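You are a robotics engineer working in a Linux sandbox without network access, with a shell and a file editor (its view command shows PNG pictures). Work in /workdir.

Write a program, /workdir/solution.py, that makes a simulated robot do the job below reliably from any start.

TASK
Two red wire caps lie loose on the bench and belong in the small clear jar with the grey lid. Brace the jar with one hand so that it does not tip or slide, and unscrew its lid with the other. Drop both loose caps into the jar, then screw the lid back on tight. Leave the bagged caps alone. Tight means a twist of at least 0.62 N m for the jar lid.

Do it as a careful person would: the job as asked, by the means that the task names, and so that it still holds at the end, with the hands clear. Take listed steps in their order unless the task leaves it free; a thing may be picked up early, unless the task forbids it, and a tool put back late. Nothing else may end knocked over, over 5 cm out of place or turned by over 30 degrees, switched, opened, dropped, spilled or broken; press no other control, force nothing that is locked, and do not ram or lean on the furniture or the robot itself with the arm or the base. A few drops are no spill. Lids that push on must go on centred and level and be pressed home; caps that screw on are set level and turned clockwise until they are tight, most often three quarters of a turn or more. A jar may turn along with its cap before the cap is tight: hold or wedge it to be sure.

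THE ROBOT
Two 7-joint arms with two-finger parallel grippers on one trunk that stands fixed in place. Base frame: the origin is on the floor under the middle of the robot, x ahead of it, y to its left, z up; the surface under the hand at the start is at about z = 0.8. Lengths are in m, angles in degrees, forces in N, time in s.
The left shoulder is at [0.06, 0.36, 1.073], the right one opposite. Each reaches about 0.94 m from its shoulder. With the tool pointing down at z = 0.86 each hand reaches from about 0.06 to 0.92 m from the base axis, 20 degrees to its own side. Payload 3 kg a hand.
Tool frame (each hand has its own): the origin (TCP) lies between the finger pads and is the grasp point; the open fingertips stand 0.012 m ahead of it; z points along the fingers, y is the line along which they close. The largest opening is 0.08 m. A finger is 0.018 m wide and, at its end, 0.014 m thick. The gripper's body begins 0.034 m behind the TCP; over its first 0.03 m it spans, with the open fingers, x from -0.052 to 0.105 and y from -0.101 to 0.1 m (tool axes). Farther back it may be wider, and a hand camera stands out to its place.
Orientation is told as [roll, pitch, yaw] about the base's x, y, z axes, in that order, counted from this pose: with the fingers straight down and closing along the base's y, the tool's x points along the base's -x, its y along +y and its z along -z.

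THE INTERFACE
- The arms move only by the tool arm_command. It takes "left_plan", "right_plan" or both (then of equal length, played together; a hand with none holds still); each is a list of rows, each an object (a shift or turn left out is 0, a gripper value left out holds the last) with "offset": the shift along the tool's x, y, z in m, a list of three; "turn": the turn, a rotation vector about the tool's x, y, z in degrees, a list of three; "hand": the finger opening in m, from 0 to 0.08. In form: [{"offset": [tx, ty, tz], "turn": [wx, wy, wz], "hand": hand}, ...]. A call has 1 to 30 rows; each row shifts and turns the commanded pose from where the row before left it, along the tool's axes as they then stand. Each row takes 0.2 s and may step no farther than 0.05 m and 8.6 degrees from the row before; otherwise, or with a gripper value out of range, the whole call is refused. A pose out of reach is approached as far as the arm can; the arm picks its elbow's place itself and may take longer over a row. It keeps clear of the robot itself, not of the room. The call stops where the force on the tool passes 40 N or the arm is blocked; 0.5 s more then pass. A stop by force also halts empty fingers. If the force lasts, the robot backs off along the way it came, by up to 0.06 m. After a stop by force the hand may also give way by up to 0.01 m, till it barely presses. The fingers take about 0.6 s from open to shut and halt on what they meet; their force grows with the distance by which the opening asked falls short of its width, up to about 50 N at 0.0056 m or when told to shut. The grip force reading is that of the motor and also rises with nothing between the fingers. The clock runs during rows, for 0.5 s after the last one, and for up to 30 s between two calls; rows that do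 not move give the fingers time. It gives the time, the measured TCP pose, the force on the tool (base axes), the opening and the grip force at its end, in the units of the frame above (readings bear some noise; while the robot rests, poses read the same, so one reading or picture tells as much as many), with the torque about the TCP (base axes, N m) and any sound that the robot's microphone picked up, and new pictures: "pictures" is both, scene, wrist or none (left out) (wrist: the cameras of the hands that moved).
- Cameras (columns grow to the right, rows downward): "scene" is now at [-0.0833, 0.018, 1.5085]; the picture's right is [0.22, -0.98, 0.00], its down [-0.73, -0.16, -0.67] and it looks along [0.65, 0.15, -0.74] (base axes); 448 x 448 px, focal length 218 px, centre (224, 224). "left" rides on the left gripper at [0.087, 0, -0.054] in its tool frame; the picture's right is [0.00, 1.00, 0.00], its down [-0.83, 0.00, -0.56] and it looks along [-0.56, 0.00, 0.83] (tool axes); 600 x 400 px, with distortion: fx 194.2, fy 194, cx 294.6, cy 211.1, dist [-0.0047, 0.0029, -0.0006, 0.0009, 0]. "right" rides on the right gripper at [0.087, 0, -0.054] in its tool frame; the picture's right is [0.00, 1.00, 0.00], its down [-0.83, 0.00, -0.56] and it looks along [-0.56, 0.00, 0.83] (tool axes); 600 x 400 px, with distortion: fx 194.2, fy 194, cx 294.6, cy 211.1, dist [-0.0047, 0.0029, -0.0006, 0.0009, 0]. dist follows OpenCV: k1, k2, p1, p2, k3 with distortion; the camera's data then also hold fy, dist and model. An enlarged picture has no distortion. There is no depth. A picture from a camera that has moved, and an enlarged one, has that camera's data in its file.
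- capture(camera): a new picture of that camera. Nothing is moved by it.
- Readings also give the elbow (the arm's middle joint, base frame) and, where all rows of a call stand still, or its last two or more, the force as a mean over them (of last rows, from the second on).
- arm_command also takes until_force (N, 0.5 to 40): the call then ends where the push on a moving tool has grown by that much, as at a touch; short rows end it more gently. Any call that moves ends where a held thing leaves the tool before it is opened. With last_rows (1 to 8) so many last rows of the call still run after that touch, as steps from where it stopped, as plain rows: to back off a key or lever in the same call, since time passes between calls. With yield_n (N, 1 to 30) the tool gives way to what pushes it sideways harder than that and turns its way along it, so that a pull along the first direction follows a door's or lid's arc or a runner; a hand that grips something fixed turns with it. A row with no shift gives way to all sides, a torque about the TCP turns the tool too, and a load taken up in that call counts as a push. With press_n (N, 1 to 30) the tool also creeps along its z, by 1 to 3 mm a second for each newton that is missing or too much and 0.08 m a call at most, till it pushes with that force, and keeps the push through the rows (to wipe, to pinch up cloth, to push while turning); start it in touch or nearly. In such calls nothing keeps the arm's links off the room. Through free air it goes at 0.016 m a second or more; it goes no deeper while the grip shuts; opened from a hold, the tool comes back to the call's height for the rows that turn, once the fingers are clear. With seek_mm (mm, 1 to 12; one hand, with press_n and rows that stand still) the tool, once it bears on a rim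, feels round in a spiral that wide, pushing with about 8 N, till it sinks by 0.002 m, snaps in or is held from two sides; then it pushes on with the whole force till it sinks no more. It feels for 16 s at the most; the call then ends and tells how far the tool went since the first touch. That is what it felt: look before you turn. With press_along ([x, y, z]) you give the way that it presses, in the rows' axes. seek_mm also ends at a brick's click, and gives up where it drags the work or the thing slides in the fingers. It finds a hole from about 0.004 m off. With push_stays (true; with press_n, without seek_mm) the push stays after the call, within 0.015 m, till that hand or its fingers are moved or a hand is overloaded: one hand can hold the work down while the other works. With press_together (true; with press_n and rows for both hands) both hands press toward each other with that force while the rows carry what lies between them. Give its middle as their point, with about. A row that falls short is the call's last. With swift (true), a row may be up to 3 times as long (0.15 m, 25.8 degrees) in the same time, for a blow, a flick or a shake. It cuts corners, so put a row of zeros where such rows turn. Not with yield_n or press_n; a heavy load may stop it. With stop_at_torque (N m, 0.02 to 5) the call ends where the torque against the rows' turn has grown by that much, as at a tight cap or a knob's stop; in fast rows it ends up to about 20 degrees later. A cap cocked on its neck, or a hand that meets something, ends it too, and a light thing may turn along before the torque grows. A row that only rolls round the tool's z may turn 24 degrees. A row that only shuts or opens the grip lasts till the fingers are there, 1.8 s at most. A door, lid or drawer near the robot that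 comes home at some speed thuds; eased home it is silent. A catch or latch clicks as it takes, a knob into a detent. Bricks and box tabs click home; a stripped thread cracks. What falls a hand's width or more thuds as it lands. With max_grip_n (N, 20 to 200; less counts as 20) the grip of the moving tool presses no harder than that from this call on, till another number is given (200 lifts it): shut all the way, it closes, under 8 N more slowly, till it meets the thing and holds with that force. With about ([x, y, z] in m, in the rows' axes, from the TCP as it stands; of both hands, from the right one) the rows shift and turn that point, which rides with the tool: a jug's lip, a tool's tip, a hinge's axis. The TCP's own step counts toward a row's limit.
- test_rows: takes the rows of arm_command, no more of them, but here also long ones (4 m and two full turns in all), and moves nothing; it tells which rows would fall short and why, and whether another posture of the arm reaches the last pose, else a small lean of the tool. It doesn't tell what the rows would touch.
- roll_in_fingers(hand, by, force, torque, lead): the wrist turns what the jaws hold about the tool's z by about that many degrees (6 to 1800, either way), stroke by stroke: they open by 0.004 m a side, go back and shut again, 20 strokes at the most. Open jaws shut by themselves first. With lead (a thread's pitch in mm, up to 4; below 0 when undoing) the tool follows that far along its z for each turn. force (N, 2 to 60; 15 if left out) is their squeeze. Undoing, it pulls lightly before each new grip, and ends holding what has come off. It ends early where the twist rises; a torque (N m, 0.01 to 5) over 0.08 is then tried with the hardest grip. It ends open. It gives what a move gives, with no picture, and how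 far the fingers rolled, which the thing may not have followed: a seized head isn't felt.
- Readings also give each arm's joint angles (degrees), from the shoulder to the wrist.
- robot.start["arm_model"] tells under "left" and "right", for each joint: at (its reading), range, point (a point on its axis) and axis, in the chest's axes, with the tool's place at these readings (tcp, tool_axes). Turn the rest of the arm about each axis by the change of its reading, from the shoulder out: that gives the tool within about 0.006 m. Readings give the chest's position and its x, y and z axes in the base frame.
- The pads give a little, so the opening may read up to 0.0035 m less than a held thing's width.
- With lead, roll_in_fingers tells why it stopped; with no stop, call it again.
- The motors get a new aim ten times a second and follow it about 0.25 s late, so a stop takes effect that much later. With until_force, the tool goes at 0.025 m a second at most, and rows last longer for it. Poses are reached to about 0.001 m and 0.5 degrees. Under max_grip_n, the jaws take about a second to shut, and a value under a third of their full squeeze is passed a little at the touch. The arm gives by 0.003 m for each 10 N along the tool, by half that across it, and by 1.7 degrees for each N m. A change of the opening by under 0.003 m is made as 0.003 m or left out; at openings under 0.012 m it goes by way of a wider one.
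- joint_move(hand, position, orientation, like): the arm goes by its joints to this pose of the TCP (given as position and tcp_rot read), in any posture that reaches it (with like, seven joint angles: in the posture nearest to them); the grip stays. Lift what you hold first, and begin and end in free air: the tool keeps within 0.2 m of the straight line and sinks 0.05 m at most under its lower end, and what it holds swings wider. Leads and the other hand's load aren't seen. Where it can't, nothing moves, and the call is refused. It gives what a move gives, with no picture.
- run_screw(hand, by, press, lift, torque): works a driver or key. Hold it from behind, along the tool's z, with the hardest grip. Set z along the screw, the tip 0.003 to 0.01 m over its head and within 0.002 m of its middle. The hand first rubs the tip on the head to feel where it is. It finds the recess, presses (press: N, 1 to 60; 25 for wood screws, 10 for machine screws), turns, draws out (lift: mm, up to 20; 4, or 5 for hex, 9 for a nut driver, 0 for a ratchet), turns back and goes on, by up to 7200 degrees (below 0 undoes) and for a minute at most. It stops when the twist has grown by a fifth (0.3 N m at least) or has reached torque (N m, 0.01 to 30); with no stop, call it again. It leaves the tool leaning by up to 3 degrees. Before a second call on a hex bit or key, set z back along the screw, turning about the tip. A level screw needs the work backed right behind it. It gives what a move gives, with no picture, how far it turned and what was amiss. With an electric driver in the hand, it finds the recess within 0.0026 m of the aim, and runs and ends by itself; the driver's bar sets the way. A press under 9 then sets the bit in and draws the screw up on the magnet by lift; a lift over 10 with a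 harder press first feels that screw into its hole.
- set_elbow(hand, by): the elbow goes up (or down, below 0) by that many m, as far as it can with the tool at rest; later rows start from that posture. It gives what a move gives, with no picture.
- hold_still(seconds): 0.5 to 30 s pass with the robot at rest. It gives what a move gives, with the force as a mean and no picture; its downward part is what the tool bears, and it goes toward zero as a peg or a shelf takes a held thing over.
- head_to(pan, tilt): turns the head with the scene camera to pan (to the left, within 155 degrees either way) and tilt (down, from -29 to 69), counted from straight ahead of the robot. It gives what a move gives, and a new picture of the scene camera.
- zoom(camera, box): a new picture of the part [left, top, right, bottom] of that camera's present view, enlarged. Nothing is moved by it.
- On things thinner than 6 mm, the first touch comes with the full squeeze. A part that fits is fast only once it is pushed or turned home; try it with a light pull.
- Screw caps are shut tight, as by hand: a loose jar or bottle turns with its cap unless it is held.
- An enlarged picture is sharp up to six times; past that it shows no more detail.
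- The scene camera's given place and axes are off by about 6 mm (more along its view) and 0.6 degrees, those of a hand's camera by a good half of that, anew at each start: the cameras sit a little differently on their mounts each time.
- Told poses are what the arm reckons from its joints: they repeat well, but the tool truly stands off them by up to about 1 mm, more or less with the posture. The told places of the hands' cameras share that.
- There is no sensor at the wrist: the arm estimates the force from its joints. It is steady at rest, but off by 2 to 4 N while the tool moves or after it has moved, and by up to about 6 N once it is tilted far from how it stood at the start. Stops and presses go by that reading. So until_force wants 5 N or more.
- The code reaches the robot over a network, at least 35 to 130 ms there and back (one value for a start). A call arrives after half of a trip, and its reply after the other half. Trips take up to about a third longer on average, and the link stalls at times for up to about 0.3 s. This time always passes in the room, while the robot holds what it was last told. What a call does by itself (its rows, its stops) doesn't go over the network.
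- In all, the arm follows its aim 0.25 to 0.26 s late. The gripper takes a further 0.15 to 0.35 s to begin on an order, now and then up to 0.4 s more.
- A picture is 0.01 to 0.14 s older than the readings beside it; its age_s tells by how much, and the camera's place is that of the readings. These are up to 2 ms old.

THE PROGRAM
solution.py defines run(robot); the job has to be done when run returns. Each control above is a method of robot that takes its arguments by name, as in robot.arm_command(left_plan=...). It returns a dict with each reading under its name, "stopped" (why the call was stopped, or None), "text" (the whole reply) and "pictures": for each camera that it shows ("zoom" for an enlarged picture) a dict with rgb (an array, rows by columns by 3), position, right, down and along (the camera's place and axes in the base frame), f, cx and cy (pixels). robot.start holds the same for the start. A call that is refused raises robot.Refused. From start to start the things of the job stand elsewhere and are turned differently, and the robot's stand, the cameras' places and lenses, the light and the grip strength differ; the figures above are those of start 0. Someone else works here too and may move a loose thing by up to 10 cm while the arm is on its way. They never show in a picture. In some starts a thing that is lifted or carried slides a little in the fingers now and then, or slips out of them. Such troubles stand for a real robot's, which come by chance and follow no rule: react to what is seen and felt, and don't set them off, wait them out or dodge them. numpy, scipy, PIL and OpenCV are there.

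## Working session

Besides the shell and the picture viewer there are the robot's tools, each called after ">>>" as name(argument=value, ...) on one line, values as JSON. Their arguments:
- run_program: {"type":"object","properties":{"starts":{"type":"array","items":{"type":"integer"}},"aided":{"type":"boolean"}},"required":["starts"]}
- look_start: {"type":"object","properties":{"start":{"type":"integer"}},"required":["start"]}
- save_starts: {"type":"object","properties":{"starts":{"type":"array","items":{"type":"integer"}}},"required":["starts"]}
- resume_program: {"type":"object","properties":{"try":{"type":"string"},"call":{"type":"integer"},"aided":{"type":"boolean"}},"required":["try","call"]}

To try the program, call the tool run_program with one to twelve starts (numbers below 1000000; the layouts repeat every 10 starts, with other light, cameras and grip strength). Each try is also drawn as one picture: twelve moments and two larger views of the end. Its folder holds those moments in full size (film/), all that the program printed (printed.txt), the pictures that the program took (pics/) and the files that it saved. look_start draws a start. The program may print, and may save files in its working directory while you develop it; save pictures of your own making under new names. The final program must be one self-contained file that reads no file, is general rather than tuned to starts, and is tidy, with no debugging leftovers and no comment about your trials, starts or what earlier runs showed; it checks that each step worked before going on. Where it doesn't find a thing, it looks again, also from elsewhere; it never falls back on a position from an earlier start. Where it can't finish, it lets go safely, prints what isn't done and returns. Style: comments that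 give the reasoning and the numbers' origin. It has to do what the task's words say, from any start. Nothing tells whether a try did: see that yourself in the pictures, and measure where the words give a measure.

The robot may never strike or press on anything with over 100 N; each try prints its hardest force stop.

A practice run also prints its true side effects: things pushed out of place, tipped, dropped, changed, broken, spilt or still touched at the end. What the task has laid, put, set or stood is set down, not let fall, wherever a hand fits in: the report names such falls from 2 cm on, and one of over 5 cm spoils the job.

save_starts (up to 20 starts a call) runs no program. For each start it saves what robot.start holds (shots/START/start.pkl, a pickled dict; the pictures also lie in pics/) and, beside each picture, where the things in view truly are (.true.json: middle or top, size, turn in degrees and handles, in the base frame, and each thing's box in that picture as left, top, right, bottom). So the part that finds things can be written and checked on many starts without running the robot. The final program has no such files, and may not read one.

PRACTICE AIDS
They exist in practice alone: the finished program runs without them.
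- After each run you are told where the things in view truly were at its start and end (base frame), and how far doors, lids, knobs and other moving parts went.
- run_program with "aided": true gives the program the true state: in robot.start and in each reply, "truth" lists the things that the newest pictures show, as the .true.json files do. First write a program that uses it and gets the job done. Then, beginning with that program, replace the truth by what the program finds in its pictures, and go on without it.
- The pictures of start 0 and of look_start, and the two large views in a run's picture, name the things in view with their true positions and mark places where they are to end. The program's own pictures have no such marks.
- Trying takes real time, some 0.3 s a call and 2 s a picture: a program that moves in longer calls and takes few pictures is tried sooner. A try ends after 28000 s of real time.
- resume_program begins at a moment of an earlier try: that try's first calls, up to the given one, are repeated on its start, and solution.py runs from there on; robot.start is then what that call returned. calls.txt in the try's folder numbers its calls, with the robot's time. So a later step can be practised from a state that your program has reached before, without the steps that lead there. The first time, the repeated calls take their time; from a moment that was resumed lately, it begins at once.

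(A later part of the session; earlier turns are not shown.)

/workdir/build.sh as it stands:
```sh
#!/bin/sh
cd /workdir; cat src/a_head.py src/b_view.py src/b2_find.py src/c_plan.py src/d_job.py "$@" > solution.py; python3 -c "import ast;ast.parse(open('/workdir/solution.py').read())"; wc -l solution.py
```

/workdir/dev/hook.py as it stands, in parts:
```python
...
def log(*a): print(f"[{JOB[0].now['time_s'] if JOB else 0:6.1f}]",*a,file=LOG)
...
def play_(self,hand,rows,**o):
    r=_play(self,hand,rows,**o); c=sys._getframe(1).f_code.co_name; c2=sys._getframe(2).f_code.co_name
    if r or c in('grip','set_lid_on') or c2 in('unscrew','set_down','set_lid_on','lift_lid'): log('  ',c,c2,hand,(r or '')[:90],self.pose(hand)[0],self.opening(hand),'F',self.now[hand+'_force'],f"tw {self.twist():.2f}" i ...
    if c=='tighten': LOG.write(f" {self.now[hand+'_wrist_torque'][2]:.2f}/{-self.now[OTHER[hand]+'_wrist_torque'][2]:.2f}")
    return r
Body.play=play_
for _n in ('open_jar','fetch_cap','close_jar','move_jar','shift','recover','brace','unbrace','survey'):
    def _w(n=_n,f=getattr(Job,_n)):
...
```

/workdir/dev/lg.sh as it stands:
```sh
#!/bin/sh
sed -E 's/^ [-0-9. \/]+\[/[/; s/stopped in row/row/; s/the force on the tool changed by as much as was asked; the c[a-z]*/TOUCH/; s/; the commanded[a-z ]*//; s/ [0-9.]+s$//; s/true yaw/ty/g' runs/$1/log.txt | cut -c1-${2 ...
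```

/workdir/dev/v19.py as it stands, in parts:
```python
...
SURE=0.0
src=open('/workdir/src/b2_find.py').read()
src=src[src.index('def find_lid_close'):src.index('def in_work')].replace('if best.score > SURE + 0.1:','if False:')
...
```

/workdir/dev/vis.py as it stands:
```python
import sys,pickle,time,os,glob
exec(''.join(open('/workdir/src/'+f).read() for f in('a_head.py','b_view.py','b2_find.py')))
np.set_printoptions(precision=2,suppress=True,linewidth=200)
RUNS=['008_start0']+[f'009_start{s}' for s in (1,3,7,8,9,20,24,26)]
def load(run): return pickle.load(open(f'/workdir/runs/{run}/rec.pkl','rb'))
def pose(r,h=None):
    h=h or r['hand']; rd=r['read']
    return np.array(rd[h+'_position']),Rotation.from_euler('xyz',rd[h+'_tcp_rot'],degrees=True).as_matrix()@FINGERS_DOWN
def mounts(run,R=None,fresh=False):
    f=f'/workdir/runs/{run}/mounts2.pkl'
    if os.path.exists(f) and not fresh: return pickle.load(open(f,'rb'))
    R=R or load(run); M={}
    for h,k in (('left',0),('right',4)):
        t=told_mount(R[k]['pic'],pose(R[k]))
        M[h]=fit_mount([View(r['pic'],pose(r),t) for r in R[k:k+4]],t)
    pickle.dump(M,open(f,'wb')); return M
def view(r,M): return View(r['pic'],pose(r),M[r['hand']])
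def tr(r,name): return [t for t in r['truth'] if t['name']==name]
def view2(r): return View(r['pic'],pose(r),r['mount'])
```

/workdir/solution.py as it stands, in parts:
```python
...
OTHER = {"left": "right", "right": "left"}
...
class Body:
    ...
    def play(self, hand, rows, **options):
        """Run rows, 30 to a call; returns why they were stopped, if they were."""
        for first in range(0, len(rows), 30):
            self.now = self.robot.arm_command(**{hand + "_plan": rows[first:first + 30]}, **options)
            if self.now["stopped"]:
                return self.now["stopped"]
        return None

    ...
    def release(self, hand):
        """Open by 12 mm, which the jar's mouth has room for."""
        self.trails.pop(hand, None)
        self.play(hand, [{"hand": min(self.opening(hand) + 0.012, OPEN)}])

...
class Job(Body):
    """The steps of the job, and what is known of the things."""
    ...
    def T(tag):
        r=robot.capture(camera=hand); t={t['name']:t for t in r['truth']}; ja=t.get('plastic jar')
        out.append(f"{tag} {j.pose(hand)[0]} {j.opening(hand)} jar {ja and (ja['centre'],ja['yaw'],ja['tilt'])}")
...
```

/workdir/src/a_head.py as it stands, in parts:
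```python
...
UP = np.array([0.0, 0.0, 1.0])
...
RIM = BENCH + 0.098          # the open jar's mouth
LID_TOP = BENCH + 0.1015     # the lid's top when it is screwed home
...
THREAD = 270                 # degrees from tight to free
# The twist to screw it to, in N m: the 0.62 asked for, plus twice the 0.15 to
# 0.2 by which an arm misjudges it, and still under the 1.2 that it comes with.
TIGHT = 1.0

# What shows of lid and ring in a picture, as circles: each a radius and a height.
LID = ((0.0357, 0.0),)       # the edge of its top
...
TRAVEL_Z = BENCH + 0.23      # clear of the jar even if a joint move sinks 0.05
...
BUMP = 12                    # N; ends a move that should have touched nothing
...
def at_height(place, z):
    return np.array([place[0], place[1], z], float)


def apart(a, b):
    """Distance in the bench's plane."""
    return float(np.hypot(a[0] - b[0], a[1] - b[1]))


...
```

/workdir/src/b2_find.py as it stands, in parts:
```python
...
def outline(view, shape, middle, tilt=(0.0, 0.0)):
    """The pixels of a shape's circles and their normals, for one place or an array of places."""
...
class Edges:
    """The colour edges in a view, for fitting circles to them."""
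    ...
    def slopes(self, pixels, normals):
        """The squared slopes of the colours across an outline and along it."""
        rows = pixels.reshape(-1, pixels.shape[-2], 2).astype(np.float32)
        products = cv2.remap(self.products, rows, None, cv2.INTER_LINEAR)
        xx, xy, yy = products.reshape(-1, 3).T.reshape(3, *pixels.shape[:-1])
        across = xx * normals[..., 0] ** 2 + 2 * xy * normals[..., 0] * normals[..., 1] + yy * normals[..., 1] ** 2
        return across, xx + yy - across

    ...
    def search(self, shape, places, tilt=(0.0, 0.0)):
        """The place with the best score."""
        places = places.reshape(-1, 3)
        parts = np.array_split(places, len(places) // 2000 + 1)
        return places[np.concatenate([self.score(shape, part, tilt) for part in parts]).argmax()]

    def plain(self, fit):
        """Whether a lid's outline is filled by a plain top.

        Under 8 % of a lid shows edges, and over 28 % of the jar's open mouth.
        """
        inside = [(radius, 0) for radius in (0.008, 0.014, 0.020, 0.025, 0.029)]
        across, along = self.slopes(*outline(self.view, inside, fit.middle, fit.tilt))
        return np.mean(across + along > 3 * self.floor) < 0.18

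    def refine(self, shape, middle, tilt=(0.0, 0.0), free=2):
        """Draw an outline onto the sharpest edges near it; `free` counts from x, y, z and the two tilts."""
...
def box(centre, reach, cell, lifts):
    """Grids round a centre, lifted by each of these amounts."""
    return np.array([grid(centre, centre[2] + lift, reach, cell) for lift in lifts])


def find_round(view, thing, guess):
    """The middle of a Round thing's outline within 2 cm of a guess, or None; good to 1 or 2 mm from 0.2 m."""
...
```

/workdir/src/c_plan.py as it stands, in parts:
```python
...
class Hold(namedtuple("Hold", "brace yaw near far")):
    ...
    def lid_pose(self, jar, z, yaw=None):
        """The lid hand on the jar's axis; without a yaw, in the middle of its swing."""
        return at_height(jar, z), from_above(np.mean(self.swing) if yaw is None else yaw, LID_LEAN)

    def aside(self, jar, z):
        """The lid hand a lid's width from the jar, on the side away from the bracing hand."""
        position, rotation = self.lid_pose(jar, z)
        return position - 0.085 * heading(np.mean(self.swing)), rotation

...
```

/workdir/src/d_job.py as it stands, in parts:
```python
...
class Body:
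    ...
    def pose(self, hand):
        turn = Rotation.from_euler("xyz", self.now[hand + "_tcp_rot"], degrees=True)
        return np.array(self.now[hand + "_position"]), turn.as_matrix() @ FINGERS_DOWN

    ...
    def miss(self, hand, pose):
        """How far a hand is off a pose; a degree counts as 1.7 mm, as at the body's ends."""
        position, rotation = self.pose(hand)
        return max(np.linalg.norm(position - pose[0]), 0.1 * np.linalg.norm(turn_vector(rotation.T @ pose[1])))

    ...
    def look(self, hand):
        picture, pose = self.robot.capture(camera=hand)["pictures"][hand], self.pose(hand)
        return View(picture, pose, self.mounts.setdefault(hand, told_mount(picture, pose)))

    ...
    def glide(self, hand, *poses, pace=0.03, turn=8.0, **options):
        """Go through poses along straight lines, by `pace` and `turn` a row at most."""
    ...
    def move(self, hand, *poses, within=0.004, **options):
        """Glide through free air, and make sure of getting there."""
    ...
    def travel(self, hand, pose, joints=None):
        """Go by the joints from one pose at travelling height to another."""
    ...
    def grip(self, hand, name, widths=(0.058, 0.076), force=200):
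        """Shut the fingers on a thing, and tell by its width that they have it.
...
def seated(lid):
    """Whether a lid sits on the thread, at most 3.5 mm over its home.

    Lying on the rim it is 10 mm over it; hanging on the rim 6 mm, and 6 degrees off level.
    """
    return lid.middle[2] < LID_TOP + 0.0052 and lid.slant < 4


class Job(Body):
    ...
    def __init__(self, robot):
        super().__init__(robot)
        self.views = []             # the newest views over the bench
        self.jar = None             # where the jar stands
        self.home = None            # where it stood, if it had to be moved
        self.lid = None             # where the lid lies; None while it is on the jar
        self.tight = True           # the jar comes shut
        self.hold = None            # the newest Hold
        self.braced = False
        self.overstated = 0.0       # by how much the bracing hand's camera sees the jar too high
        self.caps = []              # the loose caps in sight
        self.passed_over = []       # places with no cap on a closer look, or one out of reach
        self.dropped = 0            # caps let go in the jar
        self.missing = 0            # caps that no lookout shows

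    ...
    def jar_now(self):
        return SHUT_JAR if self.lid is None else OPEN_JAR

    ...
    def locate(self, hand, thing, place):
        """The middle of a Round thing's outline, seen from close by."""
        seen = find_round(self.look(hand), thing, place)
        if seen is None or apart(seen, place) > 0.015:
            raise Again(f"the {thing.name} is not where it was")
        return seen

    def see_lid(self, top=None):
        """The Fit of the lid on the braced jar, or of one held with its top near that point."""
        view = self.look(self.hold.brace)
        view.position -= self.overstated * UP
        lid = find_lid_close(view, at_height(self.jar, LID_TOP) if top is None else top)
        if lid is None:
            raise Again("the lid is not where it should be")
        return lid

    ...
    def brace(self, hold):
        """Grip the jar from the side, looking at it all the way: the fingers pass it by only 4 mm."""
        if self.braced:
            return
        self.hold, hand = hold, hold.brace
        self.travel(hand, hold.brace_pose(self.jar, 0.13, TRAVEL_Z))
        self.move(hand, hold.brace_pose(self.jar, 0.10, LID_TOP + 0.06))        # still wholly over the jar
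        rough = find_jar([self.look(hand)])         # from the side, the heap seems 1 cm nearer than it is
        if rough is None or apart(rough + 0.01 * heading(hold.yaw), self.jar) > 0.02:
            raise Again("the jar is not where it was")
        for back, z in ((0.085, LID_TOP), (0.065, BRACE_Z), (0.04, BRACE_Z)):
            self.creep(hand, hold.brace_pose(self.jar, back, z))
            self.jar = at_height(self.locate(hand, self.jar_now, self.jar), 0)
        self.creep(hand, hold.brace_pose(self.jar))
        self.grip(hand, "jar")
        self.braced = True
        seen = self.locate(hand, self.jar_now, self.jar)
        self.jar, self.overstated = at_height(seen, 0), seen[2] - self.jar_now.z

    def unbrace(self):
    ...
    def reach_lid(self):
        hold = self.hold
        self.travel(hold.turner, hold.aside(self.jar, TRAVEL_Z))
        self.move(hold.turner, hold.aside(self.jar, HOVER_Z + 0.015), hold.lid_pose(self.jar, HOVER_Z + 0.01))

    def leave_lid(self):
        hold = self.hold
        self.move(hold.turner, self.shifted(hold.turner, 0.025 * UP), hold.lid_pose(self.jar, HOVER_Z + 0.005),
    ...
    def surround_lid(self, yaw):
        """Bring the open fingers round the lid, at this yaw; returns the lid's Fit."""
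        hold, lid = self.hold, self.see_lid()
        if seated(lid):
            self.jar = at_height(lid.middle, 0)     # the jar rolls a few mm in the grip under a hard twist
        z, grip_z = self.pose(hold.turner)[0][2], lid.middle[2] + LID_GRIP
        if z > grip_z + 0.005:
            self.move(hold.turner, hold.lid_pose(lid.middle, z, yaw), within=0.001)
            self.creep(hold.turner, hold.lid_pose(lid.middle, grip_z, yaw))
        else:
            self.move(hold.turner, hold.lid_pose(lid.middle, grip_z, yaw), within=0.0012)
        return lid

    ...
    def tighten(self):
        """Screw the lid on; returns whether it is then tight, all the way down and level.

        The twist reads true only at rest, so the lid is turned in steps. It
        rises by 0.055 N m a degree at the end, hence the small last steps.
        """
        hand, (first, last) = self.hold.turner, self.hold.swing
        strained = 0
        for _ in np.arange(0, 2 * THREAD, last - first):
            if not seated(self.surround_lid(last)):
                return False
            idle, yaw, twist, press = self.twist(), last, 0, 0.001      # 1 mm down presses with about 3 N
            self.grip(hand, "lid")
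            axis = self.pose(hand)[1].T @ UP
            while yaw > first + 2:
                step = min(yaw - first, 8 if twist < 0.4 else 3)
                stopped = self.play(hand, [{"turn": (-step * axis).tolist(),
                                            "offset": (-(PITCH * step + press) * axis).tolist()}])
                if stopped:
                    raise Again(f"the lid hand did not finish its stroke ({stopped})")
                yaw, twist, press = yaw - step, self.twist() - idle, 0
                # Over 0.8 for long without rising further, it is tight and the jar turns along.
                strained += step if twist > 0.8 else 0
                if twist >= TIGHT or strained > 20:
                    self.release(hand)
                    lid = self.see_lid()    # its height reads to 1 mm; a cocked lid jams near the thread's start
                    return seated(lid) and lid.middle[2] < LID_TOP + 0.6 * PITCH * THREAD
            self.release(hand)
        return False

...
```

```bash
cd /workdir && for r in runs/016_start*; do echo $r; grep -E "^ [-0-9]" $r/log.txt | tail -2 | sed -E 's/\[.*//' | cut -c1-200; done
```

```text
runs/016_start140
 0.21/0.16 0.25/0.19 0.18/0.19 0.08/0.13 0.19/0.19 0.10/0.24 0.05/0.24 0.04/0.37 0.08/0.32
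 0.09/0.11 0.15/0.14 0.09/0.14 0.12/0.12 0.14/0.24 0.45/0.57 0.62/0.70 0.79/0.80 0.87/0.95 0.91/1.06 1.03/1.19
runs/016_start141
 -0.02/-0.26 0.11/-0.19 0.12/-0.15 0.06/-0.14 -0.04/-0.09 -0.02/-0.16 0.05/-0.17 0.08/-0.21 0.01/-0.17
 0.15/-0.23 0.03/-0.24 0.00/-0.15 -0.08/-0.27 0.11/-0.09 0.52/0.29 0.59/0.39 0.65/0.52 0.66/0.57 0.96/0.73 1.02/0.93
runs/016_start142
 0.03/0.47 -0.02/0.55 -0.11/0.52 -0.03/0.54 -0.05/0.49 0.00/0.55 0.04/0.45 -0.05/0.47 -0.08/0.47
 -0.09/0.52 -0.03/0.51 0.08/0.50 -0.05/0.54 0.16/0.63 0.44/0.98 0.57/1.15 0.68/1.24 0.86/1.33 1.02/1.44
runs/016_start143
 0.16/-0.38 0.21/-0.38 0.13/-0.42 0.19/-0.49 0.19/-0.49 0.11/-0.51 0.24/-0.49 0.10/-0.57 0.20/-0.57
 0.08/-0.22 0.20/-0.32 0.15/-0.49 0.27/-0.47 0.17/-0.42 0.53/-0.04 0.63/0.09 0.90/0.24 0.91/0.35 0.94/0.37 0.85/0.30 1.13/0.51
runs/016_start144
 -0.05/0.25 0.03/0.27 0.05/0.24 0.02/0.24 0.13/0.26 0.06/0.30 0.13/0.30 0.10/0.42 0.06/0.38
 0.02/0.28 0.00/0.23 -0.01/0.26 -0.03/0.22 0.08/0.30 0.43/0.76 0.45/0.84 0.71/0.95 0.77/1.05 0.99/1.14 1.03/1.25
runs/016_start145
 0.16/0.12 0.09/0.14 0.08/0.13 0.22/0.16 0.00/0.15 -0.01/0.18 0.05/0.16 0.02/0.20 -0.06/0.23
 0.17/0.08 0.24/0.13 0.11/0.15 0.16/0.10 0.01/0.11 0.49/0.41 0.75/0.77 0.70/0.93 0.91/1.04 1.12/1.25
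runs/016_start146
 0.04/-0.24 0.13/-0.24 0.05/-0.25 0.02/-0.21 0.14/-0.22 0.07/-0.23 -0.02/-0.25 0.12/-0.20 0.06/-0.22
 0.08/-0.17 0.05/-0.19 0.13/-0.32 0.04/-0.32 0.10/-0.33 0.43/0.04 0.79/0.38 0.93/0.48 0.95/0.54 1.07/0.64
runs/016_start147
 0.27/0.06 -0.02/0.05 0.19/0.03 0.19/0.06 0.10/0.09 0.42/0.40 0.87/0.71 1.03/0.83 1.01/0.97 0.88/0.78 0.81/0.75
 1.20/1.08
runs/016_start148
 0.12/0.03 0.10/-0.03 0.14/-0.03 0.10/-0.10 0.14/-0.07 0.52/0.43 0.79/0.64 0.83/0.70 0.93/0.78 1.08/0.90 1.18/0.98
 1.23/1.08
runs/016_start149
 0.12/0.05 0.09/0.24 0.00/0.07 0.09/0.11 0.14/0.23 0.20/0.27 0.10/0.24 0.06/0.15 0.10/0.13
 0.04/0.27 0.02/0.28 0.04/0.35 0.06/0.36 0.24/0.42 0.41/0.62 0.52/0.73 0.66/0.84 0.84/0.93 0.92/1.01 1.06/1.12 1.15/1.19
runs/016_start152
 0.19/-0.05 0.38/-0.09 0.29/-0.11 0.30/-0.15 0.35/-0.19 0.30/-0.09 0.23/-0.13 0.13/-0.08 0.23/-0.15
 0.22/-0.04 0.20/-0.08 0.40/-0.05 0.33/-0.16 0.37/-0.20 0.50/0.04 1.09/0.36 1.07/0.52 1.10/0.64 1.35/0.76
runs/016_start157
 0.18/-0.46 0.11/-0.42 0.08/-0.34 0.20/-0.32 -0.02/-0.41 0.26/0.03 0.59/0.46 0.79/0.58 1.01/0.69 0.74/0.22 0.68/0.29
 1.26/1.06
```

```bash
cd /workdir && dev/lg.sh 016_start152 190 | sed -n 1,200p | grep -v "find_caps\|plan_" | cut -c1-190
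```

```text
[  19.1] #3 fit_mount [ 1.   0.7 -2.4] [-0.12 -0.03  0.03]
[  36.2] #7 fit_mount [ 3.8  4.  -2.5] [-0.11 -0.29  0.62]
[  36.2] == survey
[  36.2] #9 find_jar [ 0.8647 -0.0433] err [7.7 0.7] ty -34.0 tilt 0
[  36.2] == open_jar
[  36.2] == move_jar
[  36.2] == shift
[  43.3] #10 find_round pick_up jar (array([ 0.8573, -0.0444]), np.float64(0.1)) sc 0.95 err [ 0.3 -0.4] ty -34.0 tilt 0
[  44.4] #11 find_round pick_up jar (array([ 0.8572, -0.0447]), np.float64(-0.2)) sc 0.81 err [ 0.2 -0.7] ty -34.0 tilt 0
[  49.1]    grip pick_up left  [ 0.8576 -0.0442  0.899 ] 0.0711 F [-1.9, 1.1, -0.8]  
[  55.5]    glide set_down left  [0.76   0.0796 0.8991] 0.0711 F [-1.7, 2.1, 2.9]  
[  56.5]    release set_down left  [0.76   0.0796 0.8969] 0.08 F [-2.4, 2.8, 0.6]  
[  61.4] == survey
[  61.4] #13 find_jar [0.7603 0.0785] err [ 0.3 -1.5] ty -34.0 tilt 0
[  61.4] == open_jar
[  61.4] == brace
[  66.2] #14 find_jar [0.7632 0.0706] err [ 3.2 -9.4] ty -34.0 tilt 0
[  70.3] #15 find_round brace jar (array([0.7632, 0.078 ]), np.float64(3.0)) sc 0.89 err [ 3.2 -2. ] ty -34.0 tilt 0
[  73.1] #16 find_round brace jar (array([0.7636, 0.078 ]), np.float64(2.6)) sc 0.87 err [ 3.6 -2. ] ty -34.0 tilt 0
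[  75.1] #17 find_round brace jar (array([0.7638, 0.0772]), np.float64(3.1)) sc 0.90 err [ 3.8 -2.8] ty -34.0 tilt 0
[  78.9]    grip brace right  [0.7643 0.0719 0.8583] 0.0693 F [-1.8, -1.3, 3.1]  
[  78.9] #18 find_round brace jar (array([0.7638, 0.0775]), np.float64(2.5)) sc 0.89 err [ 3.8 -2.5] ty -34.0 tilt 0
[  83.4] #19 find_lid_close [0.7641 0.0774] h 0.1 sl 0.0 sc 0.79 n 2 err [ 4.1 -2.6 -0.1] ty -34.0 tilt 0 jar [0.76, 0.08] -34.0
[  90.6]    grip unscrew left  [0.7625 0.0762 0.9045] 0.0699 F [-6.3, 2.2, 1.1] tw 0.09 
[  93.2]    glide unscrew left  [0.7635 0.0773 0.9052] 0.0699 F [-7.1, 0.6, -0.2] tw -0.04 
[  95.2]    release unscrew left  [0.7628 0.0779 0.9053] 0.08 F [-1.4, 0.2, -1.2] tw 0.04 
[  95.2] #20 find_lid_close [0.7645 0.0764] h 0.9 sl 0.0 sc 0.67 n 2 err [ 3.5 -3.6  0.6] ty 34.0 tilt 0 jar [0.761, 0.08] -34.0
[ 101.0]    grip unscrew left  [0.7638 0.0761 0.9053] 0.0705 F [-7.8, 1.3, 0.6] tw 0.23 
[ 103.6]    glide unscrew left  [0.764  0.0767 0.9062] 0.0705 F [-9.7, 1.6, -0.7] tw 0.05 
[ 106.2]    release unscrew left  [0.7623 0.0779 0.906 ] 0.08 F [-2.3, -0.7, -1.2] tw 0.04 
[ 106.2] #21 find_lid_close [0.7646 0.0767] h 1.3 sl 0.0 sc 0.63 n 2 err [ 3.6 -3.3  0. ] ty 62.0 tilt 0 jar [0.761, 0.08] -34.0
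[ 112.2]    grip unscrew left  [0.764  0.0769 0.9066] 0.0702 F [-7.8, 0.8, 1.1] tw 0.08 
[ 114.8]    glide unscrew left  [0.764  0.0772 0.9075] 0.0702 F [-11.1, 1.8, 1.9] tw -0.10 
[ 117.3]    release unscrew left  [0.7621 0.0789 0.9078] 0.08 F [-1.9, -1.3, -0.2] tw 0.02 
[ 117.3] #22 find_lid_close [0.7644 0.0763] h 1.0 sl 0.0 sc 0.69 n 2 err [ 3.4 -3.7 -0.2] ty 82.0 tilt 0 jar [0.761, 0.08] -34.0
[ 123.1]    grip unscrew left  [0.7634 0.0768 0.9049] 0.0708 F [-9.2, 0.4, 2.4] tw 0.01 
[ 125.7]    glide unscrew left  [0.7636 0.0769 0.9059] 0.0708 F [-10.9, 2.3, -1.0] tw 0.00 
[ 128.2]    release unscrew left  [0.7618 0.0785 0.9058] 0.08 F [-2.4, 0.3, -0.3] tw -0.07 
[ 128.2] #23 find_lid_close [0.7646 0.0768] h 1.5 sl 0.0 sc 0.65 n 2 err [ 3.6 -3.2  0.3] ty 103.0 tilt 0 jar [0.761, 0.08] -34.0
[ 134.5]    grip unscrew left  [0.7635 0.0769 0.9074] 0.0711 F [-7.5, 0.4, 0.4] tw 0.02 
[ 137.1]    glide unscrew left  [0.7641 0.0766 0.9082] 0.0711 F [-11.6, 2.3, 3.4] tw 0.01 
[ 138.5]    glide lift_lid left row 4 (left hand): TOUCH [0.7643 0.0762 0.9085] 0.0711 F [-3.7, -0.9, -0.8] tw -0.02 
[ 139.3]    glide lift_lid left  [0.7648 0.0757 0.9083] 0.0711 F [-6.4, -0.1, -0.7] tw 0.01 
[ 141.3]    release unscrew left  [0.7641 0.0762 0.9084] 0.08 F [-1.2, -0.3, -1.2] tw -0.05 
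[ 141.3] #24 find_lid_close [0.7678 0.0736] h 2.5 sl 0.0 sc 0.57 n 2 err [ 3.8 -3.4  0.3] ty 121.0 tilt 1 jar [0.763, 0.077] -35.0
[ 146.5]    grip unscrew left  [0.7669 0.0736 0.9065] 0.0705 F [-7.7, 1.7, 0.8] tw -0.05 
[ 149.1]    glide unscrew left  [0.767  0.0735 0.9076] 0.0705 F [-10.6, 2.2, 1.9] tw -0.11 
[ 150.5]    glide lift_lid left row 4 (left hand): TOUCH [0.7676 0.0738 0.9107] 0.0705 F [-4.7, 0.4, -1.1] tw -0.01 
[ 151.5]    glide lift_lid left  [0.7682 0.073  0.909 ] 0.0705 F [-6.8, 1.4, 2.8] tw -0.14 
[ 152.5]    release unscrew left  [0.7691 0.0729 0.908 ] 0.08 F [-1.3, -0.1, 0.3] tw 0.01 
[ 152.5] #25 find_lid_close [0.7708 0.0706] h 5.6 sl 0.0 sc 0.56 n 2 err [ 3.8 -3.4  0.3] ty 167.0 tilt 1 jar [0.767, 0.074] -35.0
[ 157.0]    grip unscrew left  [0.7693 0.0706 0.9091] 0.0702 F [-6.2, -0.1, 0.9] tw 0.02 
[ 158.9]    glide lift_lid left row 7 (left hand): TOUCH [0.7701 0.0705 0.9165] 0.0702 F [-1.5, -1.8, -2.2] tw -0.08 
[ 160.2]    glide lift_lid left  [0.77   0.0705 0.9127] 0.0702 F [-4.8, 0.4, 6.5] tw -0.11 
[ 162.8]    glide unscrew left  [0.7712 0.0705 0.9117] 0.0702 F [-6.3, 2.3, 7.4] tw -0.08 
[ 164.9]    glide lift_lid left row 6 (left hand): TOUCH [0.7712 0.0712 0.9195] 0.0702 F [-2.2, 1.5, -2.0] tw -0.03 
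[ 166.2]    glide lift_lid left  [0.7717 0.0702 0.9157] 0.0702 F [-4.6, 2.4, 5.9] tw -0.12 
[ 167.3]    release unscrew left  [0.7717 0.0695 0.9115] 0.08 F [-0.7, -0.1, -1.0] tw -0.04 
[ 167.3] #26 find_lid_close [0.7744 0.0695] h 14.8 sl 0.0 sc 0.52 n 12 err [ 4.4 -3.5 -0.5] ty -125.0 tilt 1 jar [0.77, 0.073] -35.0
[ 175.6]    grip unscrew left  [0.7728 0.0696 0.9199] 0.0713 F [-6.2, 0.9, 1.1] tw 0.01 
[ 176.8]    glide lift_lid left  [0.7731 0.0696 0.9267] 0.0713 F [-3.6, 0.4, -2.0] tw -0.10 
[ 185.7]    glide set_down left  [0.7409 0.2381 0.8163] 0.0713 F [-2.6, -0.5, 4.5] tw -0.05 
[ 187.3]    release set_down left  [0.7408 0.2383 0.8163] 0.08 F [-1.3, 0.2, -0.7] tw -0.01 
[ 192.0] == unbrace
[ 199.9] == survey
[ 199.9] #28 find_jar [0.7684 0.0717] err [-0.6 -1.3] ty -35.0 tilt 0
[ 199.9] #28 find_lid [0.7419 0.2366] sc [0.97 0.86] err [ 1.9 -2.4] ty -92.0 tilt 0
[ 199.9] == fetch_cap
[ 214.1]    grip grip_cap right  [ 0.7197 -0.0377  0.8137] 0.009 F [0.2, -1.0, -0.5]  
[ 218.8] #31 find_round g jar (array([0.77  , 0.0732]), np.float64(1.7)) sc 0.82 err [1.  0.2] ty -35.0 tilt 0
[ 230.2] == survey
[ 230.2] #33 find_jar [0.7688 0.0709] err [-0.2 -2.1] ty -35.0 tilt 0
[ 230.2] #33 find_lid [0.7419 0.2367] sc [0.97 0.84] err [ 1.9 -2.3] ty -92.0 tilt 0
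[ 230.2] == fetch_cap
[ 243.2]    grip grip_cap left  [0.6398 0.3574 0.8143] 0.009 F [0.6, -0.2, -0.5]  
[ 250.5] #36 find_round g jar (array([0.7696, 0.0724]), np.float64(-0.3)) sc 0.83 err [ 0.6 -0.6] ty -35.0 tilt 0
[ 261.6] == survey
[ 261.6] #38 find_jar [0.7727 0.0696] err [ 3.7 -3.4] ty -35.0 tilt 0
[ 261.6] #38 find_lid [0.7432 0.2371] sc [0.97 0.83] err [ 3.2 -1.9] ty -92.0 tilt 0
[ 261.6] == close_jar
[ 261.6] == brace
[ 267.9] #39 find_jar [0.7693 0.063 ] err [  0.3 -10. ] ty -35.0 tilt 0
[ 271.3] #40 find_round brace jar (array([0.7718, 0.0717]), np.float64(2.5)) sc 0.78 err [ 2.8 -1.3] ty -35.0 tilt 0
[ 274.1] #41 find_round brace jar (array([0.7723, 0.0717]), np.float64(2.3)) sc 0.80 err [ 3.3 -1.3] ty -35.0 tilt 0
[ 276.1] #42 find_round brace jar (array([0.772 , 0.0709]), np.float64(2.6)) sc 0.83 err [ 3.  -2.1] ty -35.0 tilt 0
[ 280.2]    grip brace right  [0.7721 0.065  0.8585] 0.0705 F [-0.4, -0.5, -0.4]  
[ 280.2] #43 find_round brace jar (array([0.7728, 0.0706]), np.float64(3.0)) sc 0.84 err [ 2.8 -2.4] ty -35.0 tilt 0
[ 284.9] #44 find_round pick_up lid (array([0.7412, 0.2389]), np.float64(0.2)) sc 0.98 err [ 1.2 -0.1] ty -92.0 tilt 0
[ 286.3] #45 find_round pick_up lid (array([0.7411, 0.2393]), np.float64(0.4)) sc 0.96 err [1.1 0.3] ty -92.0 tilt 0
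[ 290.6]    grip pick_up left  [0.7411 0.239  0.8158] 0.0702 F [-1.5, -0.8, 0.7] tw 0.07 
[ 295.8] #46 find_lid_close [0.7757 0.0675] h 24.1 sl 0.0 sc 0.67 n 2 err [ 3.7 -2.5 -1.1] ty -58.0 tilt 0 jar [0.77, 0.073] -35.0
[ 297.9] #47 find_lid_close [0.773  0.0712] h 18.2 sl 0.0 sc 0.63 n 2 err [ 3.  -2.8 -1. ] ty -58.0 tilt 0 jar [0.77, 0.073] -35.0
[ 303.1]    glide set_lid_on left row 8 (left hand): TOUCH [0.7694 0.0734 0.9067] 0.0702 F [-1.5, 0.0, 1.3] tw 0.07 
[ 303.1] #48 find_lid_close [0.7724 0.0702] h 2.3 sl 0.0 sc 0.64 n 2 err [ 3.4 -2.8 -0.9] ty -58.0 tilt 1 jar [0.769, 0.074] -35.0
[ 304.4]    release set_lid_on left  [0.7694 0.0734 0.9067] 0.08 F [-1.7, 0.2, 1.0] tw 0.07 
[ 304.4] #49 find_lid_close [0.7724 0.0703] h 2.4 sl 0.0 sc 0.59 n 2 err [ 3.4 -2.7 -0.8] ty -58.0 tilt 0 jar [0.769, 0.074] -35.0
[ 307.1]    grip tighten left  [0.7714 0.0709 0.9068] 0.0702 F [-1.9, -0.6, 0.6] tw -0.05 
[ 316.7] #50 find_lid_close [0.7724 0.0708] h 2.0 sl 0.0 sc 0.59 n 2 err [ 3.4 -3.2 -0.2] ty -126.0 tilt 0 jar [0.769, 0.074] -35.0
[ 321.8]    grip tighten left  [0.7724 0.0702 0.9068] 0.0711 F [-4.7, -0.6, -0.8] tw -0.01 
[ 331.3] #51 find_lid_close [0.7722 0.0712] h 1.1 sl 0.0 sc 0.65 n 2 err [ 3.2 -2.8 -0.2] ty 175.0 tilt 0 jar [0.769, 0.074] -35.0
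[ 336.9]    grip tighten left  [0.7723 0.0705 0.9051] 0.0713 F [-4.1, -0.5, 1.0] tw 0.05 
[ 346.2] #52 find_lid_close [0.7723 0.071 ] h 0.8 sl 0.0 sc 0.60 n 2 err [ 3.3 -3.  -0.4] ty 146.0 tilt 0 jar [0.769, 0.074] -36.0
[ 351.6]    grip tighten left  [0.7723 0.0703 0.905 ] 0.0713 F [-3.2, -0.7, 0.1] tw 0.04 
[ 360.9] #53 find_lid_close [0.7723 0.0709] h 0.5 sl 0.0 sc 0.68 n 2 err [ 3.3 -3.1 -0.8] ty 120.0 tilt 0 jar [0.769, 0.074] -36.0
[ 367.0]    grip tighten left  [0.772  0.0703 0.9048] 0.0713 F [-1.8, -0.3, 0.4] tw 0.01 
[ 376.8] #54 find_lid_close [0.772  0.0711] h 0.2 sl 0.0 sc 0.65 n 2 err [ 3.  -2.9 -0.1] ty 94.0 tilt 0 jar [0.769, 0.074] -36.0
[ 382.1]    grip tighten left  [0.7717 0.0707 0.9046] 0.0699 F [-2.5, 0.7, -1.4] tw 0.05 
[ 392.1] #55 find_lid_close [0.772  0.0715] h -0.4 sl 0.0 sc 0.68 n 2 err [ 3.  -2.5 -0.7] ty 38.0 tilt 0 jar [0.769, 0.074] -36.0
[ 399.6] == unbrace
[ 407.6] == survey
[ 407.6] #57 find_jar [0.7704 0.0714] err [ 1.4 -1.6] ty -36.0 tilt 0
[ 407.6] == shift
[ 412.3] #58 find_round pick_up jar (array([0.7688, 0.0728]), np.float64(0.7)) sc 0.94 err [-0.2 -0.2] ty 38.0 tilt 0
[ 413.6] #59 find_round pick_up jar (array([0.769 , 0.0728]), np.float64(0.2)) sc 0.76 err [-0.  -0.2] ty 38.0 tilt 0
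[ 418.0]    grip pick_up left  [0.769  0.0725 0.8989] 0.0713 F [-2.7, 1.5, -0.8]  
[ 424.4]    glide set_down left  [ 0.8648 -0.0429  0.8989] 0.0713 F [-1.9, 1.5, 2.9]  
[ 425.6]    release set_down left  [ 0.8647 -0.0429  0.8967] 0.08 F [-2.6, 1.0, -1.6]  
[ 430.9] == survey
[ 430.9] #61 find_jar [ 0.871  -0.0434] err [ 6.  -1.4] ty -36.0 tilt 0
```

```bash
cd /workdir && cp -r src src_bak_016 && python3 - <<'EOF'
import re
def sub(path, old, new):
    s=open(path).read(); assert s.count(old)==1,(path,old,s.count(old)); open(path,'w').write(s.replace(old,new))
J='src/d_job.py'
sub(J,'''        self.braced = False
        self.overstated = 0.0       # by how much the bracing hand's camera sees the jar too high
''','''        self.braced = False
        self.grasp = None           # the bracing hand's pose on the jar
        self.bias = np.zeros(3)     # where its camera sees the jar, less where the lid hand finds it
''')
sub(J,'''        view.position -= self.overstated * UP
''','''        view.position -= self.bias
''')
sub(J,'''        self.braced = True
        seen = self.locate(hand, self.jar_now, self.jar)
        self.jar, self.overstated = at_height(seen, 0), seen[2] - self.jar_now.z
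''','''        self.braced, self.grasp, self.bias = True, self.pose(hand), np.zeros(3)
        self.align()

    def align(self):
        """Look at the braced jar with both hands, so that one hand's camera can guide the other.

        Their reckonings can differ by 5 mm. That far off the axis, an open
        finger would rub on the lid and turn it back between the strokes.
        """
        hold, thing = self.hold, self.jar_now
        beside = self.locate(hold.brace, thing, self.jar)
        self.travel(hold.turner, hold.aside(beside, TRAVEL_Z))
        self.move(hold.turner, hold.lid_pose(beside, LID_TOP + 0.07))
        above = find_round(self.look(hold.turner), thing, beside)
        self.move(hold.turner, hold.aside(beside, TRAVEL_Z))
        self.jar = at_height(beside if above is None or apart(above, beside) > 0.008 else above, 0)
        self.bias = beside - at_height(self.jar, thing.z)
''')
sub(J,'''        hold, lid = self.hold, self.see_lid()
        if seated(lid):
''','''        hold = self.hold
        if self.miss(hold.brace, self.grasp) > 0.0015:      # a stop by force leaves it where a pull has drawn it
            self.glide(hold.brace, self.grasp, pace=0.003, until_force=BUMP)
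        lid = self.see_lid()
        if seated(lid):
''')
sub(J,'''        strained = 0
        for _ in np.arange(0, 2 * THREAD, last - first):
            if not seated(self.surround_lid(last)):
                return False
            idle, yaw, twist, press = self.twist(), last, 0, 0.001      # 1 mm down presses with about 3 N
''','''        most, strained = 0, 0
        for _ in np.arange(0, 2 * THREAD, last - first):
            if not seated(self.surround_lid(last)):
                return False
            idle, yaw, press = self.twist(), last, 0.001        # 1 mm down presses with about 3 N
''')
sub(J,'''                step = min(yaw - first, 8 if twist < 0.4 else 3)
''','''                step = min(yaw - first, 8 if most < 0.4 else 3)
''')
sub(J,'''                yaw, twist, press = yaw - step, self.twist() - idle, 0
                # Over 0.8 for long without rising further, it is tight and the jar turns along.
                strained += step if twist > 0.8 else 0
''','''                yaw, twist, press = yaw - step, self.twist() - idle, 0
                # Over 0.8 for long without rising further, it is tight and the jar turns along.
                most, strained = max(most, twist), strained + (step if twist > 0.8 else 0)
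''')
sub('src/a_head.py','''# The twist to screw it to, in N m: the 0.62 asked for, plus twice the 0.15 to
# 0.2 by which an arm misjudges it, and still under the 1.2 that it comes with.
TIGHT = 1.0
''','''# The twist to screw it to, in N m: the 0.62 asked for, plus twice the 0.14 by
# which the arms may misjudge it. From about 1.0 on, the jar can slip in the grip.
TIGHT = 0.9
''')
sub('src/b2_find.py','''        return np.mean(across + along > 3 * self.floor) < 0.18
''','''        # In a very clean picture, the shading of glare would stand out from the noise.
        return np.mean(across + along > 3 * max(self.floor, 1.8e-4)) < 0.18
''')
EOF
cat > dev/v27.py <<'EOF'
exec(open('/workdir/dev/vis.py').read())
# plain(): share of edges inside the lid's outline (should be small) and inside the open mouth (should be large)
RR=sorted(os.path.basename(p) for p in glob.glob('/workdir/runs/01[12456]_*'))
inside=[(radius,0) for radius in (0.008,0.014,0.020,0.025,0.029)]
lid,mouth=[],[]
for run in RR:
    if not os.path.exists(f'/workdir/runs/{run}/rec.pkl'): continue
    R=load(run)
    for i,r in enumerate(R):
        J=tr(r,'plastic jar'); L=tr(r,'jar lid')
        if not J: continue
        close=apart(pose(r)[0],J[0]['centre'])<.015 and pose(r)[0][2]<.875
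        if not close: continue
        v=view2(r); e=Edges(v)
        if L and apart(L[0]['centre'],J[0]['centre'])<.005 and L[0]['tilt']<3:
            c=np.array(L[0]['centre'])+[0,0,.00675]
            f=e.refine(LID,e.search(LID,box(c,.005,.001,np.arange(-.003,.004,.001))),free=3); c=f.middle; dst=lid
        elif r['tag'].startswith('locate<brace'):
            c=at_height(J[0]['centre'],RIM); dst=mouth
        else: continue
        a,b=e.slopes(*outline(v,inside,c)); s=a+b
        dst.append([e.floor*1e4]+[np.mean(s>3*max(e.floor,m)) for m in (0,1.5e-4,1.8e-4,2.5e-4,3e-4)])
np.set_printoptions(precision=3)
for d in lid,mouth: print(len(d)); print(np.percentile(np.array(d),[0,1,5,50,95,99,100],axis=0))
EOF
python3 dev/v27.py
```

```text
544
[[0.766 0.    0.    0.    0.    0.   ]
 [1.314 0.    0.    0.    0.    0.   ]
 [1.706 0.    0.    0.    0.    0.   ]
 [3.329 0.008 0.008 0.008 0.006 0.006]
 [6.244 0.05  0.05  0.047 0.036 0.028]
 [8.072 0.075 0.064 0.061 0.057 0.044]
 [9.744 0.236 0.083 0.075 0.075 0.075]]
44
[[2.511 0.233 0.233 0.233 0.233 0.233]
 [2.533 0.236 0.236 0.236 0.236 0.236]
 [2.613 0.239 0.239 0.239 0.239 0.239]
 [4.549 0.339 0.339 0.339 0.339 0.339]
 [7.025 0.436 0.436 0.436 0.436 0.419]
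 [8.939 0.448 0.448 0.448 0.448 0.448]
 [9.835 0.456 0.456 0.456 0.456 0.456]]
```

```bash
cd /workdir && python3 - <<'EOF'
def sub(path, old, new):
    s=open(path).read(); assert s.count(old)==1,(path,old,s.count(old)); open(path,'w').write(s.replace(old,new))
sub('src/b2_find.py','over 28 % of the jar','over 23 % of the jar')
sub('src/b2_find.py','1.8e-4)) < 0.18','1.8e-4)) < 0.16')
sub('dev/hook.py','''    if c=='tighten': LOG.write(f" {self.now[hand+'_wrist_torque'][2]:.2f}/{-self.now[OTHER[hand]+'_wrist_torque'][2]:.2f}")''',
'''    if c=='tighten': LOG.write(f" {self.twist()-sys._getframe(1).f_locals['idle']:.2f}")''')
sub('dev/hook.py',"'brace','unbrace','survey')","'brace','align','unbrace','survey')")
EOF
cat > dev/undo.py <<'EOF'

# ======================= measure the breakaway twist =======================
_tighten=Job.tighten
def tighten(self):
    r=_tighten(self)
    if not r: return r
    hand,(first,last)=self.hold.turner,self.hold.swing
    self.surround_lid(first); idle=self.twist(); self.grip(hand,'lid'); axis=self.pose(hand)[1].T@UP; out=[]
    for k in range(14):
        self.play(hand,[{'turn':(1.5*axis).tolist()}]); out.append(round(float(idle-self.twist()),2))
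    log('UNDO',out); print('UNDO',out)
    self.release(hand)
    return _tighten(self)
Job.tighten=tighten
EOF
./build.sh dev/hook.py dev/undo.py && python3 -c "import ast;ast.parse(open('solution.py').read())"
```

```text
1503 solution.py
```

>>> run_program(starts=[152,157,147,143], aided=true)

```text
start 152: the program ran to its end; ended at 384 s after 290 calls; force stops 0; side effects: none; picture: runs/020_start152/film.png
truly, at the start (base frame, m): plastic jar middle [0.857, -0.044, 0.849], turned -34.0 degrees; wire cap middle [0.641, 0.358, 0.811], turned 179.0 degrees; wire cap middle [0.719, -0.038, 0.811], turned 44.0 degrees
truly, at the end (base frame, m): plastic jar middle [0.864, -0.043, 0.849], turned -35.0 degrees
UNDO [0.55, 0.86, 0.78, 0.66, 0.69, 0.54, 0.34, 0.28, 0.25, 0.14, 0.0, -0.06, -0.15, -0.11]
Both caps are in the jar, and its lid is tight.
t 384.2 cpu 14

start 157: the program ran to its end; ended at 333 s after 260 calls; force stops 0; side effects: none; picture: runs/020_start157/film.png
truly, at the start (base frame, m): plastic jar middle [0.76, 0.103, 0.849], turned -157.0 degrees; wire cap middle [0.65, 0.321, 0.811], turned 48.0 degrees; wire cap middle [0.578, 0.175, 0.811], turned -11.0 degrees; jar lid middle [0.76, 0.103, 0.894], turned -157.0 degrees
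truly, at the end (base frame, m): plastic jar middle [0.76, 0.103, 0.849], turned -158.0 degrees; wire cap middle [0.748, 0.107, 0.832], turned 66.0 degrees; wire cap middle [0.746, 0.09, 0.833], turned -29.0 degrees; jar lid middle [0.76, 0.103, 0.895], turned -81.0 degrees
Looking again, since the cap is not where it was.
UNDO [0.4, 0.73, 0.99, 0.85, 0.75, 0.66, 0.6, 0.51, 0.39, 0.22, 0.13, 0.07, 0.0, -0.07]
Both caps are in the jar, and its lid is tight.
t 332.7 cpu 16

start 147: the program ran to its end; ended at 358 s after 262 calls; force stops 0; side effects: none; picture: runs/020_start147/film.png
truly, at the start (base frame, m): plastic jar middle [0.76, 0.103, 0.849], turned -157.0 degrees; wire cap middle [0.65, 0.321, 0.811], turned 48.0 degrees; wire cap middle [0.578, 0.175, 0.811], turned -11.0 degrees; jar lid middle [0.76, 0.103, 0.894], turned -157.0 degrees
truly, at the end (base frame, m): plastic jar middle [0.757, 0.104, 0.849], turned -152.0 degrees; wire cap middle [0.771, 0.087, 0.833], turned 88.0 degrees; wire cap middle [0.762, 0.11, 0.834], turned -2.0 degrees; jar lid middle [0.757, 0.104, 0.895], turned -77.0 degrees
Looking again, since the cap is not where it was.
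UNDO [0.3, 0.74, 0.87, 0.57, 0.62, 0.86, 1.14, 1.02, 0.93, 0.89, 0.81, 0.72, 0.56, 0.58]
Both caps are in the jar, and its lid is tight.
t 357.8 cpu 16

start 143: the program ran to its end; ended at 328 s after 257 calls; force stops 0; side effects: none; picture: runs/020_start143/film.png
truly, at the start (base frame, m): plastic jar middle [0.53, -0.042, 0.849], turned -158.0 degrees; wire cap middle [0.613, 0.215, 0.811], turned -125.0 degrees; wire cap middle [0.659, 0.3, 0.811], turned 80.0 degrees; jar lid middle [0.53, -0.042, 0.894], turned -158.0 degrees; cord hank middle [1.005, -0.159, 1.28], turned 90.0 degrees; cord hank middle [1.004, -0.051, 1.27], turned 90.0 degrees; cord hank middle [1.017, -0.284, 1.274], turned 90.0 degrees
truly, at the end (base frame, m): plastic jar middle [0.529, -0.04, 0.849], turned -163.0 degrees; wire cap middle [0.508, -0.038, 0.832], turned -110.0 degrees; wire cap middle [0.52, -0.049, 0.831], turned 70.0 degrees; jar lid middle [0.529, -0.04, 0.895], turned -80.0 degrees
UNDO [0.54, 0.78, 1.02, 0.94, 0.81, 0.73, 0.67, 0.54, 0.46, 0.33, 0.31, 0.21, 0.11, 0.05]
Both caps are in the jar, and its lid is tight.
t 328.3 cpu 13
```

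```bash
cd /workdir && for s in 152 157 147 143; do echo "=== $s"; grep -E "align|^ [-0-9]|UNDO" runs/020_start$s/log.txt | grep -v "== align" | sed -E 's/\[ *[0-9.]+\] #[0-9]+ find_lid_close.*//; s/np.float64//; s/array//' | cut -c1-170; grep find_lid_close runs/020_start$s/log.txt | sed -E 's/.* h ([-0-9.]+) .*true yaw ([-0-9.]+) tilt.* ([-0-9.]+) [0-9.]+s/\1:\2:\3/' | tr '\n' ' '; echo; done
```

```text
=== 152
[  79.8] #18 find_round align jar (([0.7649, 0.0772]), (2.6)) sc 0.86 err [ 3.9 -2.8] true yaw -34.0 tilt 0 0.2s
[ 237.9] #41 find_round align jar (([0.7648, 0.0775]), (3.0)) sc 0.85 err [ 3.8 -3.5] true yaw -35.0 tilt 0 0.2s
 0.16 0.07 0.12 0.12 0.10 0.03 0.02 0.10 0.08
 0.02 0.02 0.01 0.01 0.01 -0.03 0.05 0.09 0.00
 0.09 0.14 0.11 0.09 0.08 0.02 -0.05 0.07 0.05
 0.11 0.05 0.22 0.20 0.14 0.46 0.49 0.59 0.80 0.97
 -0.55 -0.86 -0.78 -0.66 -0.69 -0.54 -0.34 -0.28 -0.25 -0.14 -0.00 0.06 0.15 0.11[ 332.9] UNDO [0.55, 0.86, 0.78, 0.66, 0.69, 0.54, 0.34, 0.28, 0.25, 0.14, 0.0, -0.06, -0
 0.16 0.54 0.72 0.77 0.89 1.02
0.1:-34.0:-34.0 0.8:34.0:-34.0 1.6:102.0:-35.0 2.1:171.0:-35.0 2.8:-121.0:-35.0 23.9:-52.0:-35.0 18.5:-52.0:-35.0 2.4:-52.0:-35.0 2.6:-52.0:-35.0 1.9:-120.0:-35.0 1.4:172.0:-35.0 0.6:105.0:-35.0 -0.1:49.0:-35.0 -0.0:49.0:-35.0 0.0:70.0:-35.0 -0.4:46.0:-35.0 
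=== 157
[  52.4] #14 find_round align jar (([0.7602, 0.1042]), (-1.1)) sc 0.93 err [0.2 1.2] true yaw -157.0 tilt 0 0.2s
[ 219.1] #41 find_round align jar (([0.7606, 0.1035]), (-0.9)) sc 0.88 err [-0.4  0.5] true yaw -158.0 tilt 0 0.2s
 0.10 0.07 0.09 0.10 0.01 -0.02 0.07 0.06 0.05
 -0.00 0.08 0.17 0.12 0.07 0.15 0.18 0.07 0.04
 -0.06 -0.05 -0.12 -0.10 -0.11 -0.19 -0.21 -0.08 -0.19
 0.07 0.18 0.05 -0.02 0.07 0.30 0.71 0.80 0.94
 -0.40 -0.73 -0.99 -0.85 -0.75 -0.66 -0.60 -0.51 -0.39 -0.22 -0.13 -0.07 0.00 0.07[ 308.6] UNDO [0.4, 0.73, 0.99, 0.85, 0.75, 0.66, 0.6, 0.51, 0.39, 0.22, 0.13, 0.07, 0.0
 0.27 0.57 0.67 0.84 0.91
0.0:-157.0:-157.0 1.2:-88.0:-157.0 2.0:-20.0:-157.0 2.7:48.0:-157.0 3.0:114.0:-157.0 23.5:-178.0:-158.0 19.3:-178.0:-158.0 2.9:-178.0:-158.0 3.0:-178.0:-158.0 2.2:114.0:-158.0 1.4:46.0:-158.0 0.5:-21.0:-158.0 -0.1:-80.0:-158.0 -0.0:-80.0:-158.0 0.2:-59.0:-158.0 -0.2:-81.0:-158.0 
=== 147
[  55.1] #14 find_round align jar (([0.7604, 0.1033]), (-0.3)) sc 0.93 err [0.4 0.3] true yaw -157.0 tilt 0 0.2s
[ 232.1] #41 find_round align jar (([0.7606, 0.1036]), (-0.1)) sc 0.85 err [-0.4 -0.4] true yaw -154.0 tilt 0 0.2s
 0.06 0.09 0.12 0.10 0.01 0.04 0.06 -0.01 -0.01
 0.07 0.14 0.14 0.09 0.10 0.07 0.10 0.14 0.20
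 0.04 0.10 0.11 0.03 0.05 0.05 0.03 0.03 -0.05
 -0.04 0.01 -0.02 -0.02 -0.03 0.32 0.64 0.81 0.88 1.04
 -0.30 -0.74 -0.87 -0.57 -0.62 -0.86 -1.14 -1.02 -0.93 -0.89 -0.81 -0.72 -0.56 -0.58[ 332.5] UNDO [0.3, 0.74, 0.87, 0.57, 0.62, 0.86, 1.14, 1.02, 0.93, 0.89, 0.81, 0.72, 
 0.87 0.98
0.0:-157.0:-157.0 0.6:-90.0:-155.0 1.5:-22.0:-155.0 2.3:45.0:-155.0 2.9:112.0:-154.0 24.5:-179.0:-154.0 18.5:-180.0:-154.0 2.8:-180.0:-154.0 2.8:-180.0:-154.0 2.0:113.0:-154.0 1.8:45.0:-154.0 0.7:-24.0:-154.0 0.3:-84.0:-154.0 0.3:-84.0:-154.0 0.2:-65.0:-148.0 -0.0:-73.0:-148.0 
=== 143
[  55.6] #14 find_round align jar (([ 0.5298, -0.0425]), (-0.0)) sc 0.80 err [-0.2 -0.5] true yaw -158.0 tilt 0 0.2s
[ 206.8] #37 find_round align jar (([ 0.5299, -0.0424]), (0.2)) sc 0.87 err [ 0.9 -0.4] true yaw -160.0 tilt 0 0.2s
 -0.02 0.03 0.14 0.21 0.13 0.12 0.10 0.11 0.13
 0.06 0.09 0.08 0.12 0.04 0.08 0.11 0.18 0.15
 0.11 0.19 0.23 0.16 0.16 0.18 0.23 0.20 0.15
 0.04 0.08 0.08 0.06 0.07 0.47 0.54 0.67 0.74 0.56 0.82 0.95
 -0.54 -0.78 -1.02 -0.94 -0.81 -0.73 -0.67 -0.54 -0.46 -0.33 -0.31 -0.21 -0.11 -0.05[ 303.8] UNDO [0.54, 0.78, 1.02, 0.94, 0.81, 0.73, 0.67, 0.54, 0.46, 0.33, 0.31, 0.21,
 0.43 0.60 0.70 0.88 1.02
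-0.0:-158.0:-158.0 0.6:-90.0:-158.0 1.3:-22.0:-158.0 2.0:47.0:-158.0 2.8:117.0:-158.0 24.5:-178.0:-160.0 18.3:-178.0:-160.0 2.8:-178.0:-160.0 2.7:-178.0:-160.0 2.0:114.0:-160.0 1.1:46.0:-160.0 0.5:-21.0:-160.0 -0.2:-83.0:-163.0 -0.2:-83.0:-163.0 -0.3:-63.0:-163.0 -0.2:-80.0:-163.0 
```

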